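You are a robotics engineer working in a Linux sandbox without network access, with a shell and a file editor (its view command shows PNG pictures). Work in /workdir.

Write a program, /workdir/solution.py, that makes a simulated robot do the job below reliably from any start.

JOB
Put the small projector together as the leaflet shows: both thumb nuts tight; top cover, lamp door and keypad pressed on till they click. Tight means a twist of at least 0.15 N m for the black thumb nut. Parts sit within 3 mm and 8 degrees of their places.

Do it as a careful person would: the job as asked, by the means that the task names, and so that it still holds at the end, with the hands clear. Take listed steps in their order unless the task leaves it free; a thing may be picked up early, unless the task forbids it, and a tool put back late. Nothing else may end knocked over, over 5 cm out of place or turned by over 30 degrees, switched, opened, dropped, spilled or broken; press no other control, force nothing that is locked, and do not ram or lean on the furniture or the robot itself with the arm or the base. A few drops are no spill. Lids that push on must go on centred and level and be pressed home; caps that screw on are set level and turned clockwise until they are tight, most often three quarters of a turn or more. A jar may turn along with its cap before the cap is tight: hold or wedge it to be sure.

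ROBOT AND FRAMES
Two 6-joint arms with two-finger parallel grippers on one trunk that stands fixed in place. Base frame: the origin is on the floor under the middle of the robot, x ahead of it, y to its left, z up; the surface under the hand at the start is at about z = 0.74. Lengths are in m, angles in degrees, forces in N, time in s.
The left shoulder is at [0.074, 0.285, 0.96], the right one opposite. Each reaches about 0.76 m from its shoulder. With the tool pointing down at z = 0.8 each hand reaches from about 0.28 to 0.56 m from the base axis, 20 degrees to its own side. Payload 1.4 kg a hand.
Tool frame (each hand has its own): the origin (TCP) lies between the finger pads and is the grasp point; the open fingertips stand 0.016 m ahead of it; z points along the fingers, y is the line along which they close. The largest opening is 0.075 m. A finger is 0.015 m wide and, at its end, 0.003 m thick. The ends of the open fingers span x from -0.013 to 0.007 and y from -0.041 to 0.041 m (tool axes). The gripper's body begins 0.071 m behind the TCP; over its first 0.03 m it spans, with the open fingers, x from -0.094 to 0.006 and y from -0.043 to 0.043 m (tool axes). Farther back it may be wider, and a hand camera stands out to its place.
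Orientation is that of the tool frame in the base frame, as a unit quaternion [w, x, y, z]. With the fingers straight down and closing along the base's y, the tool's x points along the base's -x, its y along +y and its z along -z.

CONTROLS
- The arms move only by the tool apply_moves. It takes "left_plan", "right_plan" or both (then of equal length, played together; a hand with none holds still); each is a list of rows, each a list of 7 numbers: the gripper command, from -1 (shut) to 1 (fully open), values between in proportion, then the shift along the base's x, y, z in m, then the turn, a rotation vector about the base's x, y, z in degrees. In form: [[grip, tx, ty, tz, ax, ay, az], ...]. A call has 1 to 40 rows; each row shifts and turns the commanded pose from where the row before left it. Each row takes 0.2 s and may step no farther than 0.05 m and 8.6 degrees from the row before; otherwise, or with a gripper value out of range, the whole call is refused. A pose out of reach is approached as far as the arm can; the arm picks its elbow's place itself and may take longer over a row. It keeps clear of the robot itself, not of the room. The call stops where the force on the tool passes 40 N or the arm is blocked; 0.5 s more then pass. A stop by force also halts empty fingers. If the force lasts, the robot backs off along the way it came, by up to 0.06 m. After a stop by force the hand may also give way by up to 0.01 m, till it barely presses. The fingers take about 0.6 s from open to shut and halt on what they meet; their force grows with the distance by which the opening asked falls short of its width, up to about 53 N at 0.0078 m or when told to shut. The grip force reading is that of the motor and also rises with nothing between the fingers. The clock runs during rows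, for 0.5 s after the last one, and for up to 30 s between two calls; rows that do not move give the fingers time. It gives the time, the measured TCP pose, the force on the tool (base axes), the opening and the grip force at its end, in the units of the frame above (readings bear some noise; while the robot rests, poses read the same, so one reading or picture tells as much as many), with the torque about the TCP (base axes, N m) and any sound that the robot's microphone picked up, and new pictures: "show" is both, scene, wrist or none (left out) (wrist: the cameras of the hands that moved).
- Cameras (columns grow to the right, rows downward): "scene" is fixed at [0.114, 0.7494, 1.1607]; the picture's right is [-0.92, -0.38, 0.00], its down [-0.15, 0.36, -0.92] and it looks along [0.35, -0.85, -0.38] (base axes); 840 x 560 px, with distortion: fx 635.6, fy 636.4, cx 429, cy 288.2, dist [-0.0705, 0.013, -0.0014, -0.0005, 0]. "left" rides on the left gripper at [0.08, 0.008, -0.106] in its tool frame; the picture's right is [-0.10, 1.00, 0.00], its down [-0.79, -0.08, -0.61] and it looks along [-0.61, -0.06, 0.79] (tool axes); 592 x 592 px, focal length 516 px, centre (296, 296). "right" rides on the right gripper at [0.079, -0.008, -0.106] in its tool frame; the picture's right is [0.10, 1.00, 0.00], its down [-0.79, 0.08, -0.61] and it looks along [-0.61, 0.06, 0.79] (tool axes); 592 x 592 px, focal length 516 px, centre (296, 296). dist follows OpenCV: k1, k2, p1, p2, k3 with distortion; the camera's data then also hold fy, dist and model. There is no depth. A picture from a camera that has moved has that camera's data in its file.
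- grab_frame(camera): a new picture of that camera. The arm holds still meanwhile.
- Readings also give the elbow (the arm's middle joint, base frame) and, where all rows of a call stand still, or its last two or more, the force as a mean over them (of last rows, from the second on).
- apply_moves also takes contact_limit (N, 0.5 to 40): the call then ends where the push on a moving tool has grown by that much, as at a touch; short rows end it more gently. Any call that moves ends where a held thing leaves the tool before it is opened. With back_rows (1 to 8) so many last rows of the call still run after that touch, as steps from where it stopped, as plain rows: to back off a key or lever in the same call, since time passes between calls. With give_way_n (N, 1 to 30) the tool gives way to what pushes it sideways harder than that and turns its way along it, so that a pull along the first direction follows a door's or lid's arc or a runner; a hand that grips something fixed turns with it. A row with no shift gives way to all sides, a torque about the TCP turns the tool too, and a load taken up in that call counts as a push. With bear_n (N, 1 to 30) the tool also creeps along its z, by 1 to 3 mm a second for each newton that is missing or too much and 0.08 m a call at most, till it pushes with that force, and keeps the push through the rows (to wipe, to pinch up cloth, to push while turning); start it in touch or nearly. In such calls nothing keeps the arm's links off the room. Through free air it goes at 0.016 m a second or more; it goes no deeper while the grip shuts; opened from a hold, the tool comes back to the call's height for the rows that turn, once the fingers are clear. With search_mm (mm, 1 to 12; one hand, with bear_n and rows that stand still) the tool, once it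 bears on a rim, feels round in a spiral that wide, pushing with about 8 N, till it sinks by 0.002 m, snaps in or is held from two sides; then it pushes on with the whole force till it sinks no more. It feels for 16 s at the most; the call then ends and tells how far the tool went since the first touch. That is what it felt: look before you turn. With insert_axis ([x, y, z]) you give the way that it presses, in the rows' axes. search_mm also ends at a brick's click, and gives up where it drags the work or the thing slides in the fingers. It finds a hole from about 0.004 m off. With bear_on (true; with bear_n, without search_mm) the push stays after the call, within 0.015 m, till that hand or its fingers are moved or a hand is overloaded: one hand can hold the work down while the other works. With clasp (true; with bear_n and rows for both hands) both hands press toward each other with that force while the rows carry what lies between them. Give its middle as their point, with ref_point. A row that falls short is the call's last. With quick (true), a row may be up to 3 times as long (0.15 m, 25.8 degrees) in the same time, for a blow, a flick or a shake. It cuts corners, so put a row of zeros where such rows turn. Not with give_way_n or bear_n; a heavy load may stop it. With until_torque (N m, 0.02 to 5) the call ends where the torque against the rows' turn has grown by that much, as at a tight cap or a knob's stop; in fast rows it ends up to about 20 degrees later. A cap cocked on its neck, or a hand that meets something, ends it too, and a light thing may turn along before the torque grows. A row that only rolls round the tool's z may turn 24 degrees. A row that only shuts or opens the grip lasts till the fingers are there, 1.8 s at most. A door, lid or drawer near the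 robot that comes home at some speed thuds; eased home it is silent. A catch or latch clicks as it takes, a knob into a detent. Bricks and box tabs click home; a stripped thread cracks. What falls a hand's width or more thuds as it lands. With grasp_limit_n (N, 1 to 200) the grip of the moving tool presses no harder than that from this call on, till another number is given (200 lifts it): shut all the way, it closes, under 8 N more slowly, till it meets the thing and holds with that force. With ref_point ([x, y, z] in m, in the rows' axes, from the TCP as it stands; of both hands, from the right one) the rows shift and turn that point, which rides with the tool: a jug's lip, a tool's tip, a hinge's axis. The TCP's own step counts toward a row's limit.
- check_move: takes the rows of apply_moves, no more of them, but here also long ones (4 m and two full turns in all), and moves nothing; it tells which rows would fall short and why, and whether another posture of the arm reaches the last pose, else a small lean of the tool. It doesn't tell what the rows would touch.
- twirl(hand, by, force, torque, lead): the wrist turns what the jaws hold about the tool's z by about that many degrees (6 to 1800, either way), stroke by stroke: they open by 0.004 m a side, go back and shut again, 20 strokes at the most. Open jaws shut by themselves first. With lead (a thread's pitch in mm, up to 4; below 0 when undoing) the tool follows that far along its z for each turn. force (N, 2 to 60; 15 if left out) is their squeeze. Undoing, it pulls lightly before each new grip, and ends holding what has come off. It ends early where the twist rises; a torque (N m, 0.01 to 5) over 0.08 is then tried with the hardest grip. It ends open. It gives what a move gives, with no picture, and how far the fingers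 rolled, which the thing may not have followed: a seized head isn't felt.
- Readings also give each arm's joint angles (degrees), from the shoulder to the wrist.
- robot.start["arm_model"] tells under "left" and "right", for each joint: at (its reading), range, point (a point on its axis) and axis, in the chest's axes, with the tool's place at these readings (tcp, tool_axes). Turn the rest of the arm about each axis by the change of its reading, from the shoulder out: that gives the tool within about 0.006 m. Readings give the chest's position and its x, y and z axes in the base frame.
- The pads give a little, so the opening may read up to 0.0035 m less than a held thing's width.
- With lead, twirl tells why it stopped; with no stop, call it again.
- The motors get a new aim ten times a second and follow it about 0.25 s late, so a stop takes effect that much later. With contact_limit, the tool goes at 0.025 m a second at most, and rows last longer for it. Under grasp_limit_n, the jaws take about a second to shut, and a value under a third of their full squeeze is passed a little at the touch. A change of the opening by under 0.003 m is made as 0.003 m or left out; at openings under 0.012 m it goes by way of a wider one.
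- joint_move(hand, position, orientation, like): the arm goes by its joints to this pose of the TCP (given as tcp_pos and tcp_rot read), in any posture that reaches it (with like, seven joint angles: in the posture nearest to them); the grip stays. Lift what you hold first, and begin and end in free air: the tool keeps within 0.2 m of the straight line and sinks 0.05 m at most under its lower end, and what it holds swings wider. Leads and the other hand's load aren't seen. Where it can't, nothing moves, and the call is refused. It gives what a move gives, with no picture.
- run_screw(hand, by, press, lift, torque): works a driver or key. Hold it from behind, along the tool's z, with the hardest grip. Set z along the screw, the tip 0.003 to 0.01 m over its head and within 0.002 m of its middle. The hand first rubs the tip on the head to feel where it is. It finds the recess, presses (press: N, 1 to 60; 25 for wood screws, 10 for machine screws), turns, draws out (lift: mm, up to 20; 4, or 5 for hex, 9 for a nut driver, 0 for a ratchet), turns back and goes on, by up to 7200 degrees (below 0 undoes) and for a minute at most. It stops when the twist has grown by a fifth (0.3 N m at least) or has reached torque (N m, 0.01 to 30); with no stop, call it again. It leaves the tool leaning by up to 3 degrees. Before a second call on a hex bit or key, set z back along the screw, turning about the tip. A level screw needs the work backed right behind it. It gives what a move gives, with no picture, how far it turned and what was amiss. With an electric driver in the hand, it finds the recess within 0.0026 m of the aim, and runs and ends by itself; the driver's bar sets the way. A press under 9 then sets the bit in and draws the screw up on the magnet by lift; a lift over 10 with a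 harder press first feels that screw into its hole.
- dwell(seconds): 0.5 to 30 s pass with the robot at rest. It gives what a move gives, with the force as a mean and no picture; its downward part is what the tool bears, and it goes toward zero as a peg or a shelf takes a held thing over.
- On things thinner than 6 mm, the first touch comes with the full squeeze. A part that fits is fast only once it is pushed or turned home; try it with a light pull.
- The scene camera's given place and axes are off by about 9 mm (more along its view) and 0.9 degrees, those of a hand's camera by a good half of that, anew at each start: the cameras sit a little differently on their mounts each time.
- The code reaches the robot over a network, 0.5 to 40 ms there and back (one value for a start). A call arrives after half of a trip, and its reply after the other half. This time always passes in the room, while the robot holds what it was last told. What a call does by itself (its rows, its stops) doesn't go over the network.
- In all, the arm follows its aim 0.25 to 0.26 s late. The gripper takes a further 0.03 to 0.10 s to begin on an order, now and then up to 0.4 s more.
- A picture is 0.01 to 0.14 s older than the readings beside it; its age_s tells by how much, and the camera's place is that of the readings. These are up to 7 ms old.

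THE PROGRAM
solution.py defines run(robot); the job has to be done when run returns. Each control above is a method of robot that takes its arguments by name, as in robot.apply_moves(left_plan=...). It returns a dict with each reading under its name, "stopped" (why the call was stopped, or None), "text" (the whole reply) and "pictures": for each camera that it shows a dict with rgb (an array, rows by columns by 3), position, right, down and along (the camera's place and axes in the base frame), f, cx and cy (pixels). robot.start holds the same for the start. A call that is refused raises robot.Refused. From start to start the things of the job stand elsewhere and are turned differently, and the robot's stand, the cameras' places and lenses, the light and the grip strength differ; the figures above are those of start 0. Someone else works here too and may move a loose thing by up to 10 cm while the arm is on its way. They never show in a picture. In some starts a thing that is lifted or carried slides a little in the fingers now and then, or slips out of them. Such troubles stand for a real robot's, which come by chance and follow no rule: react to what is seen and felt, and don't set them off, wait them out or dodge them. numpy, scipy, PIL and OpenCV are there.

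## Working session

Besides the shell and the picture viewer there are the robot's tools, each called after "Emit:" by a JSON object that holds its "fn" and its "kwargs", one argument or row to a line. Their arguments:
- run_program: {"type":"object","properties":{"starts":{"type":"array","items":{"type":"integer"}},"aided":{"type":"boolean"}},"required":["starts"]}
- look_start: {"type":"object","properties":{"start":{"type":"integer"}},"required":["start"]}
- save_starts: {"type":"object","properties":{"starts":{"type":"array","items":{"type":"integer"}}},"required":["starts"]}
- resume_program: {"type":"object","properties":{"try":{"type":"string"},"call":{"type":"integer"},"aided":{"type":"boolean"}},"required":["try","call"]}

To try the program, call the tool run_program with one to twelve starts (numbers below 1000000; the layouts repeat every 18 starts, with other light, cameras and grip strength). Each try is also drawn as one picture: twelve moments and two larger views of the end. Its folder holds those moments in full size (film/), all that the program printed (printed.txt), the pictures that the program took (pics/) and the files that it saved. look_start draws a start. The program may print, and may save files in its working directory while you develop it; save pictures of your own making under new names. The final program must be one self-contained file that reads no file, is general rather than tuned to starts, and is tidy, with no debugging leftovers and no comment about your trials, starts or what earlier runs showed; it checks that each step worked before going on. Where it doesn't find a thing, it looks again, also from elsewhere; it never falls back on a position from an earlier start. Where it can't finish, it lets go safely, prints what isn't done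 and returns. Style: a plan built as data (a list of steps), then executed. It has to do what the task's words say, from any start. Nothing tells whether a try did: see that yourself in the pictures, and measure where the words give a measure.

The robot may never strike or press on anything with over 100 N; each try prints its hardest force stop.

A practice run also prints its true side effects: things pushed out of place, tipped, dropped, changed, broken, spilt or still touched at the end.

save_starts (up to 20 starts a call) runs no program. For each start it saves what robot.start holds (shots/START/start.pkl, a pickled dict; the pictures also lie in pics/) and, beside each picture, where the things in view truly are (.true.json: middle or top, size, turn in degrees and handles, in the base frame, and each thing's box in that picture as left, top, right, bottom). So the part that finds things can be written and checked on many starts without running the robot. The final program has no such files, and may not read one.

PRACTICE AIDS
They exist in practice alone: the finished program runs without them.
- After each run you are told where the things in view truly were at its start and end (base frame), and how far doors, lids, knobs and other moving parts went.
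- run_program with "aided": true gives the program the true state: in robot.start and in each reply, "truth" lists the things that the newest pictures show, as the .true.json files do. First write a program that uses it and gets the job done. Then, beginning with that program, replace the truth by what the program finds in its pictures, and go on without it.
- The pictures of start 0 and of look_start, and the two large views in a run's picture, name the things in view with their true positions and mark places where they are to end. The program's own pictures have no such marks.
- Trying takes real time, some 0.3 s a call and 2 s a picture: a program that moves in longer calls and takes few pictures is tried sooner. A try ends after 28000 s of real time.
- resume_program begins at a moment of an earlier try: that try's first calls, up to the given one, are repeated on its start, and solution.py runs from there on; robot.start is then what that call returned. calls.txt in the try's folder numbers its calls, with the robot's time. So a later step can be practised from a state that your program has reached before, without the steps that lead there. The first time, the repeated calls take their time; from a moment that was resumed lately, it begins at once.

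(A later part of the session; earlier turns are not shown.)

```bash
cd /workdir; cat src/h_plan.py
```

```text
# ------------------------------------------------- choosing grips and routes

# x, y and the height of the fingertips on the part, direction of closing, width (mm), and a cost
GRIPS = {
    "wheel": [(0, 0, 30, 0, 44, 0), (0, 0, 30, 90, 8, 0.8)],
    "optics": [(0, y, 20, 0, 56, cost) for y, cost in ((-6, 0), (4, 0.5), (15, 2), (-16, 1))] + [(0, 9.3, 35.5, 90, 24, 1.5)],
    "fan": [(0, 0, 34, 0, 50, 0), (0, 0, 34, 90, 15, 0.8), (-17, 0, 34, 90, 15, 2)],
    "lamp": [(0, 0, 36.5, 0, 8, 0.2), (0, 0, 21, 90, 46, 0), (0, 0, 21, 0, 46, 0.3),
             (0, -16, 24, 0, 46, 2), (16, 0, 24, 90, 46, 2)],
    "ballast": [(0, 0, 22, 0, 56, 0), (0, 0, 20, 90, 12, 0.5)],
    "blower": [(x, 0, 6.5, 90, 46, (x / 12) ** 2) for x in (-9, 0, 9, 16)],
    "mains": [(0, 0, 9, 90, 26, 0), (0, 0, 12, 0, 27.4, 1)],
    "filter": [(0, 0, 27, 0, 50, 0), (0, 0, 28, 90, 10, 0.8)],
    "speaker": [(0, 0, 17, 0, 36, 0), (0, 0, 17, 90, 12, 0.8)],
    "spacer": [(0, 0, 14, 0, 12, 0)],
    "video": [(0, 0, 6, 90, 23.4, 0), (0, 0, 6, 0, 24, 0.5)],
    "nut": [(0, 0, 10, 0, 22.4, 0)],
    "keypad": [(0, 0, 6.5, 90, 30, 0), (0, 0, 6.5, 0, 48, 0.3)],
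    "door": [(0, 0, 9.5, 90, 6.8, 0), (0, 0, 9.5, 0, 30, 0.5)],
    "cover": [(30, 61.4, 32, 90, 27.2, 0), (-46, -66.6, 32, 90, 16.7, 0.5), (-88.5, -34, 32, 0, 33, 1), (78.6, 35, 32, 0, 52.8, 1)],
    "case": [(x, s * 73.5, 13, 90, 3, abs(x) / 80) for x in (-75, -40, -10, 20, 75) for s in BOTH if (x, s) != (20, -1)]
            + [(s * 103.5, y, 13, 0, 3, 1) for y in (-50, 6) for s in BOTH],
}
TILTS = (-20, -10, 0, 10, 18, 25, 32, 38, 44, 50, 56, 62)
FINGERTIP = np.array([0.0, 0.0, 0.016])
TIGHT_ROOM = 0.0025
HOP = 3.0
YAWS = np.arange(0, 360, 15)


class Grip:
    """The tool's pose in a part's frame, the width between the fingers, and a cost."""

    def __init__(self, G, width, cost=0.0):
        self.G, self.width, self.cost = G, width, cost

    def opening(self, room):
        return float(np.clip(self.width + 2 * room, 0.0125, FULL_OPENING))

    def clearance(self, relief, T):
        return relief.clearance(carry(T @ self.G, gripper_points(self.opening(TIGHT_ROOM))))


def upright_grip(spot, yaw, tilt, width, cost):
    R = tool_turn(yaw, tilt)
    tip = np.asarray(spot, float) + (0, 0, 6 * abs(np.sin(np.radians(tilt))))
    tip[:2] += rz(yaw)[:2, 0] * 5 * np.sin(np.radians(tilt))
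    return Grip(pose(tip / 1000 - R @ FINGERTIP, R), width / 1000, cost)


@functools.cache
def grips_of(kind):
    """The grips on an upright part, but for those that its symmetry repeats."""
    own = Relief([(KINDS[kind].shape, np.eye(4))], ground=0.0)
    ways = (90, -90) if KINDS[kind].symmetry == 1 else (90,)
    grips = [upright_grip((x, y, z), angle + way, tilt, width, cost)
             for x, y, z, angle, width, cost in GRIPS[kind] for way in ways for tilt in TILTS]
    return [grip for grip in grips if grip.clearance(own, np.eye(4))]


def righting_grips(thing):
    """Grips on a part that lies on its side; they close along the axis about which it stands up."""
    up = np.r_[thing.T[2, :2], 0] / length(thing.T[2, :2])
    axis, corners, grips = np.cross(up, (0, 0, 1)), thing.shape.solids[0].corners, []
    tip = corners.mean(0) * (1, 1, 1.4) + up * max(0.0, 0.0068 - np.ptp(corners @ up) / 2)
    for way in BOTH:
        for tilt in np.radians((34, 40, 45, 50, 56)):
            z = -np.cos(tilt) * up - (0, 0, np.sin(tilt))
            R = np.c_[np.cross(way * axis, z), way * axis, z]
            grips.append(Grip(pose(tip - R @ FINGERTIP, R), float(np.ptp(corners @ axis))))
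    return grips


def copies(kind, T):
    """The poses in which a part looks as it does at T."""
    count = KINDS[kind].symmetry
    return np.array([T @ flat(0, 0, 0, 360 * k / count) for k in range(count)])


def strain(arm, T):
    """Costs for how awkward true tool poses are for the arm; infinite where they are out of reach."""
    x = arm.eye.numbers
    read = T @ inv(arm.eye.mount @ twisted(np.eye(4), x[12:18]) @ arm.eye.fingers)
    read[..., :3, 3] -= x[7:10] / 1000
    posture = posture_of(arm.side, read)
    spare = LONGEST - np.hypot(posture[1], np.maximum(-posture[2], posture[2] + 0.05))
    q = np.moveaxis(joints_at(arm.side, posture), 0, -1) - x[:6]
    room = np.minimum(q - JOINT_LOW, JOINT_HIGH - q).min(-1)
    camera = T[..., 0, :3] @ CAMERA_SPOT + T[..., 0, 3]
    cost = (2 * np.maximum(0, 1 - spare / 0.04) ** 2 + np.maximum(0, 1 - room / 15) + np.maximum(0, 0.26 - posture[1]) / 0.05
            + (np.maximum(0, np.abs(posture[4]) - 20) / 25) ** 2)
    return np.where((spare > 0) & (room > 3) & (camera > 0.228) & (posture[1] > 0.16), cost, np.inf)


def tilt_of(T):
    """How far tool poses are tilted toward their camera's side."""
    return -np.degrees(np.arcsin(np.clip(T[..., 2, 0], -1, 1)))


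def bench_cost(arm, T):
    return strain(arm, T) + (tilt_of(T) / 55) ** 2


def seat_cost(arm, kind, T):
    """Costs for tool poses that put a part into its place; a nut needs an upright hand that can turn."""
    cost = strain(arm, T) + ((tilt_of(T) + 3) / 17) ** 2
    if kind != "nut":
        return cost
    stroke = np.max([strain(arm, T @ flat(0, 0, 0, angle)) for angle in (-50, 50)], 0)
    return np.where(np.abs(tilt_of(T)) < 2.5, cost + stroke, np.inf)


def swing_of(arm, T):
    """The angles between which the hand can roll about its own axis from a pose."""
    angles = np.arange(-240, 241, 5)
    blocked = strain(arm, T @ np.array([flat(0, 0, 0, angle) for angle in angles])) > 3.5
    return angles[blocked & (angles <= 0)].max(initial=-240) + 15, angles[blocked & (angles >= 0)].min(initial=240) - 15


def cheapest(bounds, extra, most=400):
    """The index at which bounds plus a costly extra is least, and that sum."""
    best, least = None, np.inf
    order = np.argsort(bounds, axis=None)[:most]
    for index in zip(*np.unravel_index(order, bounds.shape)):
        if bounds[index] >= least:
            break
        value = bounds[index] + extra(*index)
        if value < least:
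            best, least = index, value
    return best, least


def spots_for(kind, room, bench, step=0.024):
    """Upright poses on the bench, by places and yaws, and how far each keeps from what is in the way."""
    every = round(step / bench.CELL)
    places = bench.points[::every, ::every][room[::every, ::every] > 0.004]
    places = places[np.min([np.hypot(*(places - shoulder(side)[:2]).T) for side in SIDES.values()], 0) < 0.62]
    poses = np.array([[flat(0, 0, BENCH, yaw) for yaw in YAWS]] * len(places)).reshape(-1, len(YAWS), 4, 4)
    poses[..., :2, 3] = places[:, None]
    foot = np.unique(box_points(KINDS[kind].shape, 0.012)[:, :2], axis=0)
    turned = np.array([foot @ rz(yaw)[:2, :2].T for yaw in YAWS])
    return poses, np.array([room[bench.cells(turned + place)].min(1) for place in places]).reshape(-1, len(YAWS))


class Route:
    """The ways of a thing to its goals: straight, or by way of free spots where it is gripped anew."""

    def __init__(self, job, thing, goals, final, reserved=()):
        """With reserved, a scene that is yet to come about, the thing is only to be moved out of its way."""
        self.job, self.thing, self.goals, self.final = job, thing, goals, final
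        scene = [(t.shape, t.T) for t in job.world.known(thing) if not t.rides_with(thing)]
        self.scene, self.relief, self.spots_only = scene + list(reserved), Relief(scene), bool(reserved)
        self.around_goal = Relief(reserved) if reserved else self.relief
        self.hands = [(arm, grip) for arm in job.arms.values() for grip in grips_of(thing.sort)]
        self.spots = self.onward = None

    def to_goal(self, arm, grip):
        """The best goal for a thing held so, and its cost."""
        index, cost = cheapest(self.final(arm, self.goals @ grip.G),
                               lambda k: SQUEEZE_COST[grip.clearance(self.around_goal, self.goals[k])], 40)
        return index and self.goals[index], cost

    def study_spots(self):
        """For each free spot, the cost of going on from there with each hand and grip."""
        bench, count = self.job.bench, self.thing.kind.symmetry
        poses, margins = spots_for(self.thing.sort, bench.room(self.scene), bench)
        roomy = margins.max(1) > 0.016
        self.spots, margins = poses[roomy], margins[roomy]
        self.crowding = np.where(margins > 0.016, 1.5 * np.maximum(0, 1 - margins / 0.05) ** 2, np.inf)
        costs = np.stack([bench_cost(arm, self.spots @ grip.G) for arm, grip in self.hands], -1)
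        gripping = np.array([grip.cost for _, grip in self.hands])
        ahead = np.array([self.to_goal(*hand)[1] for hand in self.hands])
        for _ in range(2):
            self.onward = (costs + gripping + ahead).reshape(len(costs), count, len(YAWS) // count, len(self.hands))
            remaining = np.tile(self.onward.min((1, 3)), count) + self.crowding + HOP
            ahead = np.minimum(ahead, (costs + remaining[..., None]).min((0, 1), initial=np.inf))
        self.remaining = remaining

    def to_spot(self, arm, grip):
        """The best free spot for a thing held so, and the cost of the whole way from there."""
        if self.spots is None:
            self.study_spots()

        def squeezes(place, yaw):
            onward = self.onward[place, :, yaw % self.onward.shape[2]]
            turned = self.spots[place, yaw % self.onward.shape[2]::self.onward.shape[2]]
            again = cheapest(onward, lambda k, m: SQUEEZE_COST[self.hands[m][1].clearance(self.relief, turned[k])], 12)[1]
            return SQUEEZE_COST[grip.clearance(self.relief, self.spots[place, yaw])] + again - onward.min()

        index, cost = cheapest(bench_cost(arm, self.spots @ grip.G) + self.remaining, squeezes, 30)
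        return index and self.spots[index], cost

    def destination(self, arm, grip):
        """Where a thing held so should go next, whether that is a goal, and the cost."""
        goal, straight = (None, np.inf) if self.spots_only else self.to_goal(arm, grip)
        spot, roundabout = (None, np.inf) if straight < HOP + 1 else self.to_spot(arm, grip)
        return (goal, True, straight) if straight <= roundabout else (spot, False, roundabout)

    def first_grip(self, shunned=()):
        """The arm and grip with which to take the thing, its pose as that grip sees it, and the cost."""
        thing, options = self.thing, []
        lying = lean_of(thing.T) > 45
        starts = thing.T[None] if lying else copies(thing.sort, thing.T)
        hands = [(arm, grip) for arm in self.job.arms.values() for grip in righting_grips(thing)] if lying else self.hands
        for arm, grip in hands:
            tools = starts @ grip.G
            repeats = sum((np.abs(tools - T).max((1, 2)) < 0.1) * 2.5 for T in shunned)
            index, cost = cheapest(bench_cost(arm, tools) + grip.cost + repeats,
                                   lambda k: SQUEEZE_COST[grip.clearance(self.relief, starts[k])])
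            if index:
                options.append((cost, arm, grip, starts[index]))
        best = (None, None, None, np.inf)
        for spots in (False, True):
            for cost, arm, grip, start in sorted(options, key=lambda option: option[0]):
                if cost + HOP * spots < best[3] and (spots or not self.spots_only):
                    total = cost + (self.to_spot if spots else self.to_goal)(arm, grip)[1]
                    best = (arm, grip, start, total) if total < best[3] else best
        return best


def seated_scene(T, before):
    """The case at T with all that goes into it before the named part."""
    names = list(SEATS)[:list(SEATS).index(before)]
    return [(KINDS["case"].shape, T)] + [(KINDS[name.split()[0]].shape, T @ SEATS[name].in_case) for name in names]


def work_costs(job, places):
    """For poses of the case, the summed cost of fitting all parts that are still loose."""
    total = np.zeros(len(places))
    loose = [job.world[name] for name in SEATS if not job.world[name].fitted]
    for thing in sorted(loose, key=lambda thing: thing.sort != "nut"):
        relief, alive = Relief(seated_scene(np.eye(4), thing.name), ground=0.0), np.isfinite(total)
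        seats = copies(thing.sort, SEATS[thing.name].in_case)[::3 if thing.kind.symmetry == ROUND else 1]
        least = np.full(alive.sum(), np.inf)
        for grip in grips_of(thing.sort):
            if not -15 < tilt_of(grip.G) < (1 if thing.sort == "nut" else 35):
                continue
            at_hand = thing.known and lean_of(thing.T) < 45
            fetch = {arm: min(HOP + 1.5, bench_cost(arm, copies(thing.sort, thing.T) @ grip.G).min() if at_hand else np.inf)
                     for arm in job.arms.values()}
            for seat in seats:
                squeeze = SQUEEZE_COST[grip.clearance(relief, seat)] + grip.cost
                for arm in fetch if np.isfinite(squeeze) else ():
                    least = np.minimum(least, seat_cost(arm, thing.sort, places[alive] @ (seat @ grip.G)) + squeeze + fetch[arm])
        total[alive] += np.minimum(least, 25)
        total[total > total.min() + 60] = np.inf
    return total


def in_the_way(thing, places, margin=0.02):
    """Whether a thing stands where the case would at each of these poses."""
    rim = np.unique(box_points(thing.shape, 0.03)[:, :2], axis=0)
    rim = carry(thing.T, np.c_[rim, np.full(len(rim), thing.kind.middle[2])])
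    local = (rim[:, :2] - places[..., None, :2, 3]) @ places[..., :2, :2]
    return np.any(np.all(np.abs(local) < KINDS["case"].size[:2] / 2 + margin, -1), -1)


def best_case_place(job):
    """Where the case should stand for the work: its present pose, if moving it is not worth the trouble."""
    world, case = job.world, job.world["case"]
    others = [t for t in world.known(case) if t.parent is not case]
    fixed = [t for t in others if t.sort in ("holder", "cover")]
    places, margins = spots_for("case", job.bench.room([(t.shape, t.T) for t in fixed]), job.bench, 0.02)
    places, margins = places[margins > 0.018], margins[margins > 0.018]
    moving = np.min([bench_cost(arm, case.T @ grip.G) + bench_cost(arm, places @ grip.G) + grip.cost
                     for arm in job.arms.values() for grip in grips_of("case")
                     if np.isfinite(strain(arm, case.T @ grip.G))] + [np.full(len(places), np.inf)], 0)
    moving += HOP + np.maximum(0, 1 - margins / 0.04) * 2
    moving += sum(in_the_way(thing, places) * (HOP + 1) for thing in others if thing not in fixed)
    places, moving = np.concatenate([case.T[None], places[np.isfinite(moving)]]), np.r_[0, moving[np.isfinite(moving)]]
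    return places[np.argmin(moving + work_costs(job, places))]


def viewpoint(arm, point, distance=0.36, turned=0):
    """A tool pose from which the camera looks down on a point past the fingers, and its cost."""
    heading = np.degrees(np.arctan2(*(point - shoulder(arm.side))[1::-1]))
    poses, costs = [], []
    for by, tilt, share in itertools.product(range(-90, 91, 15), (-20, -10, 0, 10, 20, 30), (1, 0.85, 0.7)):
        R = tool_turn(heading + by, tilt)
        poses.append(pose(point - R @ (ry(-23)[:, 2] * distance * share + CAMERA_SPOT), R))
        costs.append(((tilt + 20) / 30) ** 2 + 5 * (1 - share) + ((by - turned) / 45) ** 2)
    poses = np.array(poses)
    costs = np.where(poses[:, 2, 3] > BENCH + 0.1, costs + strain(arm, poses), np.inf)
    return poses[np.argmin(costs)], costs.min()
```

```bash
cd /workdir; cat src/j_job.py
```

```text
# ---------------------------------------------------------------- the job

SQUEEZE = {"case": 50, "cover": 50}
ON_BENCH = np.array([1, 1, 0.2, 0.2, 0.2, 1])
NUDGED = np.array([5, 5, 0, 0, 0, 6])
IN_HAND = np.array([0.6, 0.3, 0.6, 0.4, 0.8, 0.4])
SLID = np.array([5, 0.5, 5, 2, 9, 2])
LET_GO = np.array([1.2, 1.2, 2, 2, 2, 1.5])
TIGHT_READING, PITCH = 0.33, 0.0008
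SEATED = np.array([0.3, 0.3, 0.3, 0.3, 0.3, 0.6])


class Job:
    """The robot at its bench: what it knows, and what it can do."""

    def __init__(self, robot):
        start = robot.start
        self.world = Map({hand: inv(tool_pose(start, hand)) @ camera_pose(start["pictures"][hand]) for hand in SIDES})
        self.arms = {hand: Arm(robot, hand, self.world) for hand in SIDES}
        self.robot, self.bench, self.working, self.shunned, self.case_goal = robot, Bench(), None, [], None

    # ---- looking

    def park(self, arm):
        arm.travel(pose((0.3, 0.55 * arm.side, 0.96), tool_turn(40 * arm.side)), 0.93)

    def use(self, arm):
        """Gives the room over the bench to one arm."""
        if self.working not in (None, arm):
            self.park(self.working)
        self.working = arm

    def see(self, arm, *wanted):
        """Takes a picture and learns from all that it shows; tells whether the wanted things are in it."""
        view, fits = arm.look(), {}
        for thing in sorted(self.world.in_sight(view), key=lambda t: (t is not arm.held, -length(t.kind.size))):
            if thing is arm.held:
                self.world.loosen(thing, IN_HAND)
            fits[thing] = self.world.observe(view, thing)
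            if not fits[thing].good and (thing in wanted or thing is arm.held):
                fits[thing] = self.world.observe(view, thing, SLID if thing is arm.held else NUDGED)
        self.view, self.fits = view, fits
        return all(thing in fits and fits[thing].good for thing in wanted)

    def look_at(self, point, distance=0.36, turned=0):
        """Brings a free hand's camera over a point; returns that arm, or None if neither gets there."""
        options = [(*viewpoint(arm, point, distance, turned), arm) for arm in self.arms.values() if arm.held is None]
        T, cost, arm = min(options, key=lambda option: option[1] + 0.7 * (option[2] is not self.working)
                           + 3 * length(point - shoulder(option[2].side)))
        if np.isfinite(cost):
            self.use(arm)
            arm.travel(T, min(T[2, 3], 0.88))
            return arm

    # ---- handling

    def pick(self, arm, thing, grip, start):
        """Takes a thing, whose pose the grip sees as start, and lifts it."""
        self.use(arm)
        self.world.put_turned(thing, start)
        goal = lambda: thing.T @ grip.G
        arm.grip = FULL_OPENING
        arm.travel(arm.above(goal(), FULL_OPENING, 0.016))
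        self.world.loosen(thing, ON_BENCH * (1, 1, 0, 0, 0, 1))
        if not self.see(arm, thing):
            self.shunned.append(goal())
            raise Lost(thing)
        spare = grip.clearance(arm.relief(thing), thing.T)
        if not spare or not np.isfinite(strain(arm, goal())):
            raise Trouble(f"no room to grip the {thing.kind.title}")
        arm.grip = grip.opening(max(TIGHT_ROOM, (TIGHT_ROOM + spare / 1000) / 2))
        reach = carry(thing.T, thing.shape.corners)[:, 2].max() - carry(goal(), FINGERTIP)[2]
        arm.settle(raised(goal(), min(reach, 0.016) + 0.008), 1.0, 4)
        arm.descend(goal())
        arm.set_grip(0.0, grasp_limit_n=SQUEEZE.get(thing.sort, 30))
        if abs(arm.opening - grip.width + 0.0008) > min(0.004, grip.width * 0.6):
            self.shunned.append(goal())
            raise Trouble(f"the fingers missed the {thing.kind.title}")
        moved = inv(arm.T) @ thing.T @ grip.G
        between = pose((moved[0, 3], 0, moved[2, 3]), ry(turn_of(moved)[1]))
        self.world.put(thing, arm.T @ between @ inv(grip.G), (1.2, 0.5, 1.2, 0.6, 0.8, 0.6), arm.eye)
        arm.held, thing.fitted = thing, False
        arm.go(arm.above(arm.T, spare=0.012 + 0.016 * (thing.sort in SQUEEZE)), pace=0.4)

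    def check_hold(self, arm):
        if arm.opening < 0.0012:
            raise Trouble(f"the {arm.held.kind.title} has slipped out")

    def let_go(self, arm, T, spreads, host=None):
        """Opens as far as there is room, rises, and looks at the thing, which is taken to be at T."""
        thing, grip = arm.held, Grip(inv(arm.held.local), arm.opening + 0.0005)
        spare = grip.clearance(arm.relief(), T)
        arm.set_grip(grip.opening(TIGHT_ROOM + max(0, spare - 2) / 2000))
        self.world.put(thing, T, spreads, host)
        arm.held = None
        self.withdraw(arm)
        return self.see(arm, thing)

    def withdraw(self, arm):
        """Straight up out of the work, and only then wide open."""
        arm.go(arm.above(arm.T, FULL_OPENING, 0.012), pace=0.4)
        arm.set_grip(FULL_OPENING)

    def set_down(self, arm, T):
        thing = arm.held
        goal = lambda height: raised(T, height) @ inv(thing.local)
        arm.travel(arm.above(goal(0), spare=0.02))
        self.check_hold(arm)
        self.see(arm)
        arm.settle(goal(0.012), 3.0, 3)
        arm.descend(goal(-0.0005), 0.1)
        at = thing.T
        if not self.let_go(arm, flat(*at[:2, 3], BENCH, yaw_of(at)), ON_BENCH * (2, 2, 1, 1, 1, 2)):
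            raise Lost(thing)

    def stir(self, arm, T, radius):
        """Bears lightly on a rim and moves in a widening spiral, so that what is held can drop in."""
        turns = np.arange(1, 25) / 8
        path = [shifted(T, rz(360 * t)[:, 0] * radius * (1 + t) / 4) for t in turns] + [T]
        arm.move([arm.aim_for(P, 3) for P in path], pace=0.2)

    def feel_in(self, arm, goal, S):
        """Lowers the held part past the rim that guides it; if it stays on the rim, learns from that."""
        thing, world = arm.held, self.world
        seat, host = SEATS[thing.name], world[SEATS[thing.name].host]
        first = max(seat.depth, seat.entry - 0.005)
        below_rim = lambda: (goal(seat.entry) - arm.T)[2, 3] > 0.0038
        arm.move([arm.aim_for(goal(seat.entry)), arm.aim_for(goal(first), 3)], pace=0.08)
        if not below_rim() or seat.shallow:
            self.stir(arm, goal(first), 0.005)
        if below_rim() and not seat.shallow:
            arm.move([arm.aim_for(goal(seat.depth), 3)], pace=0.1)
            return True
        world.flex(arm.eye)
        world.loosen(world["case"], ON_BENCH * (1, 1, 0, 0, 0, 0.5))
        if self.see(arm, thing, host) and seat.shallow and world.could_be_at(thing, host, raised(S, seat.depth)):
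            return True
        world.touches(thing, host, raised(S, seat.entry))
        return False

    def peek(self, arm, T):
        """A pose beside T from which the camera sees as much as it can of the case past what is held."""
        view, case = copy.copy(self.view), self.world["case"]

        def seen(P):
            view.camera, view.fingers = P @ inv(arm.eye.fingers), [(view.mask, P)]
            return Outline(view, case.shape, case.T, [(arm.held.shape, P @ arm.held.local)]).trust.sum()

        beside = [arm.above(shifted(T, rz(angle)[:, 0] * far)) for angle in range(0, 360, 30) for far in (0.03, 0.06)]
        return max([T] + [P for P in beside if strain(arm, P) < 4], key=seen)

    def line_up(self, arm, S):
        """Brings the held part over its place; returns the tool's pose as a function of the part's height."""
        thing = arm.held
        seat = SEATS[thing.name]
        host, case = self.world[seat.host], self.world["case"]
        goal = lambda height: raised(host.T @ S, height) @ inv(thing.local)
        over = arm.above(goal(seat.entry), spare=0.014)
        arm.travel(self.peek(arm, over) if thing.sort == "cover" else over)
        self.check_hold(arm)
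        self.world.loosen(case, ON_BENCH * (0.5, 0.5, 0, 0, 0, 0.3))
        if not self.see(arm, host):
            raise Lost(case)
        if thing.sort == "cover":
            arm.go(over, pace=0.4)
        arm.settle(goal(seat.entry + 0.006), 0.9, 3)
        self.see(arm)
        return goal

    def insert(self, arm, S):
        thing = arm.held
        seat = SEATS[thing.name]
        host = self.world[seat.host]
        goal = self.line_up(arm, S)
        for _ in range(3):
            arm.settle(goal(seat.entry + 0.004), 0.35, 7)
            if self.feel_in(arm, goal, S):
                break
            arm.go(raised(arm.T, 0.007), pace=0.1)
        else:
            raise Trouble(f"the {thing.kind.title} does not go in")
        if thing.sort == "nut":
            G = inv(thing.local)
            at = lambda angle: raised(host.T @ S @ flat(0, 0, 0, -angle), seat.depth) @ G
            S = S @ flat(0, 0, 0, -self.stroke(arm, at, swing_of(arm, at(0))[1])[0])
            goal = lambda height: raised(host.T @ S, height) @ G
        arm.go(goal(max(seat.depth, (arm.T - goal(0))[2, 3])))
        self.world.loosen(self.world["case"], ON_BENCH * (1, 1, 0, 0, 0, 0.5))
        rest = raised(S, seat.depth * seat.shallow)
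        if not self.let_go(arm, host.T @ rest, LET_GO, host):
            raise Lost(thing)
        if self.is_seated(thing, rest):
            self.world.put(thing, host.T @ rest, SEATED, host)
            thing.fitted = True

    def stroke(self, arm, at, span):
        """Turns a nut clockwise, bearing down so that the case stays put; tells how far, and whether it got stiff."""
        path = [arm.aim_for(at(angle), 6) for angle in np.linspace(0, span, int(span / 14) + 2)]
        stiff = arm.play([0.0] + path, pace=2, until_torque=0.13, grasp_limit_n=21) is not None
        if abs(arm.opening - 0.0215) > 0.003:
            raise Trouble("the fingers lost the thumb nut")
        return wrap(yaw_of(at(0) @ inv(arm.T)) - 120) + 120, stiff or arm.torque > 0.2

    def snug_up(self, arm, at, angles):
        """Turns on in small steps with a firm grip; tells whether the wrist came to bear the twist that is due."""
        arm.set_grip(0.0, grasp_limit_n=36)
        for angle in angles:
            arm.move([arm.aim_for(at(angle), 8)])
            if arm.torque > TIGHT_READING:
                return True
        return False

    def is_seated(self, thing, rest):
        middle = flat(*thing.kind.middle)
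        off = min((twist(thing.local @ middle, S @ middle) for S in copies(thing.sort, rest)), key=lambda off: abs(off[5]))
        return length(off[:2]) < 2 and off[2] < 2 and length(off[3:5]) < 3 and (abs(off[5]) < 4 or thing.kind.symmetry == ROUND)

    def recover(self):
        """After trouble: rises with what is held, or lets go of what is not, so that the work can go on."""
        arm = self.working
        thing = arm.held
        if thing is not None and (arm.opening < 0.0012 or arm.grip > 0):
            thing.local, thing.parent, arm.held, thing.last = None, None, None, thing.T
        if arm.held is not None:
            arm.go(arm.above(arm.T, spare=0.015), pace=0.3)
            return
        if arm.grip == 0:
            arm.set_grip(max(0.0125, arm.opening + 2 * TIGHT_ROOM))
        self.withdraw(arm)

    # ---- the steps of the plan

    def hop(self, thing, goals, final, reserved=()):
        """Takes a thing up and sets it on a free spot, or holds it for a goal; returns the arm and that goal."""
        if not thing.known:
            self.find(thing)
        arm = self.working
        if arm.held is not thing:
            arm, grip, start, _ = Route(self, thing, goals(), final, reserved).first_grip(self.shunned)
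            if arm is None:
                raise Trouble(f"no grip reaches the {thing.kind.title}")
            self.pick(arm, thing, grip, start)
        self.check_hold(arm)
        self.see(arm)
        T, is_goal, _ = Route(self, thing, goals(), final, reserved).destination(arm, Grip(inv(thing.local), arm.opening))
        if T is None:
            raise Trouble(f"there is no way on with the {thing.kind.title}")
        if is_goal:
            return arm, T
        self.set_down(arm, T)
        return arm, None

    def place_case(self):
        """One move toward a place of the case where the hands can work in it; tells whether it is there."""
        case = self.world["case"]
        if self.case_goal is None:
            self.case_goal = best_case_place(self)
            if gap_between(self.case_goal, case.T)[0] < 1e-6:
                return True
        T = self.case_goal
        for thing in self.world.known(case):
            if thing.name in SEATS and thing.sort != "cover" and (thing is self.working.held or in_the_way(thing, T, 0.015)):
                self.hop(thing, lambda: copies(thing.sort, T @ SEATS[thing.name].in_case),
                         lambda arm, tools: seat_cost(arm, thing.sort, tools), seated_scene(T, thing.name))
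                return False
        arm, goal = self.hop(case, lambda: T[None], bench_cost)
        if goal is not None:
            self.case_goal = None
            self.set_down(arm, goal)
        return False

    def fit(self, name):
        """One move of a part toward its place; tells whether it is there."""
        thing, seat = self.world[name], SEATS[name]
        host = self.world[seat.host]
        if not host.known:
            self.find(host)
        arm, goal = self.hop(thing, lambda: copies(thing.sort, host.T @ seat.S),
                             lambda arm, tools: seat_cost(arm, thing.sort, tools))
        if goal is not None:
            self.insert(arm, min(copies(thing.sort, seat.S), key=lambda S: gap_between(host.T @ S, goal)[1]))
        return thing.fitted

    def tighten(self, name):
        """Runs a thumb nut down its stud, stroke by stroke, and tightens it."""
        nut, case, seat = self.world[name], self.world["case"], SEATS[name]
        G, options = upright_grip(GRIPS["nut"][0][:3], 0, 0, 0, 0).G, []
        for arm in self.arms.values():
            for S in copies("nut", seat.S)[::2]:
                first, last = swing_of(arm, case.T @ S @ G)
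                options.append((last - first + 40 * (arm is self.working), arm, S @ flat(0, 0, 0, -first), last - first))
        _, arm, S, span = max(options, key=lambda option: option[0])
        if span < 30:
            raise Trouble("no hand can turn at the stud")
        at = lambda angle: raised(case.T @ S @ flat(0, 0, 0, -angle), (nut.local - S)[2, 3]) @ G
        self.use(arm)
        arm.grip = 0.04
        arm.travel(arm.above(at(0)))
        for _ in range(int(3400 / span) + 2):
            self.world.loosen(case, ON_BENCH * (1.5, 1.5, 0, 0, 0, 1))
            if not self.see(arm, case):
                raise Lost(case)
            arm.settle(at(0), 1.8, 3)
            angle, stiff = self.stroke(arm, at, span)
            tight = stiff and self.snug_up(arm, at, np.arange(angle + 1, min(angle + 30, span + 10), 2))
            nut.local[2, 3] = max(seat.S[2, 3], nut.local[2, 3] - PITCH * angle / 360 - tight)
            arm.move([arm.aim_for(at(wrap(yaw_of(at(0) @ inv(arm.T)) - 120) + 120)), 0.04])
            if tight:
                self.withdraw(arm)
                return True
            arm.move([arm.aim_for(raised(at(back), 0.003)) for back in np.linspace(angle, 0, int(angle / 22) + 2)], pace=3)
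        raise Trouble("the thumb nut does not get tight")
```

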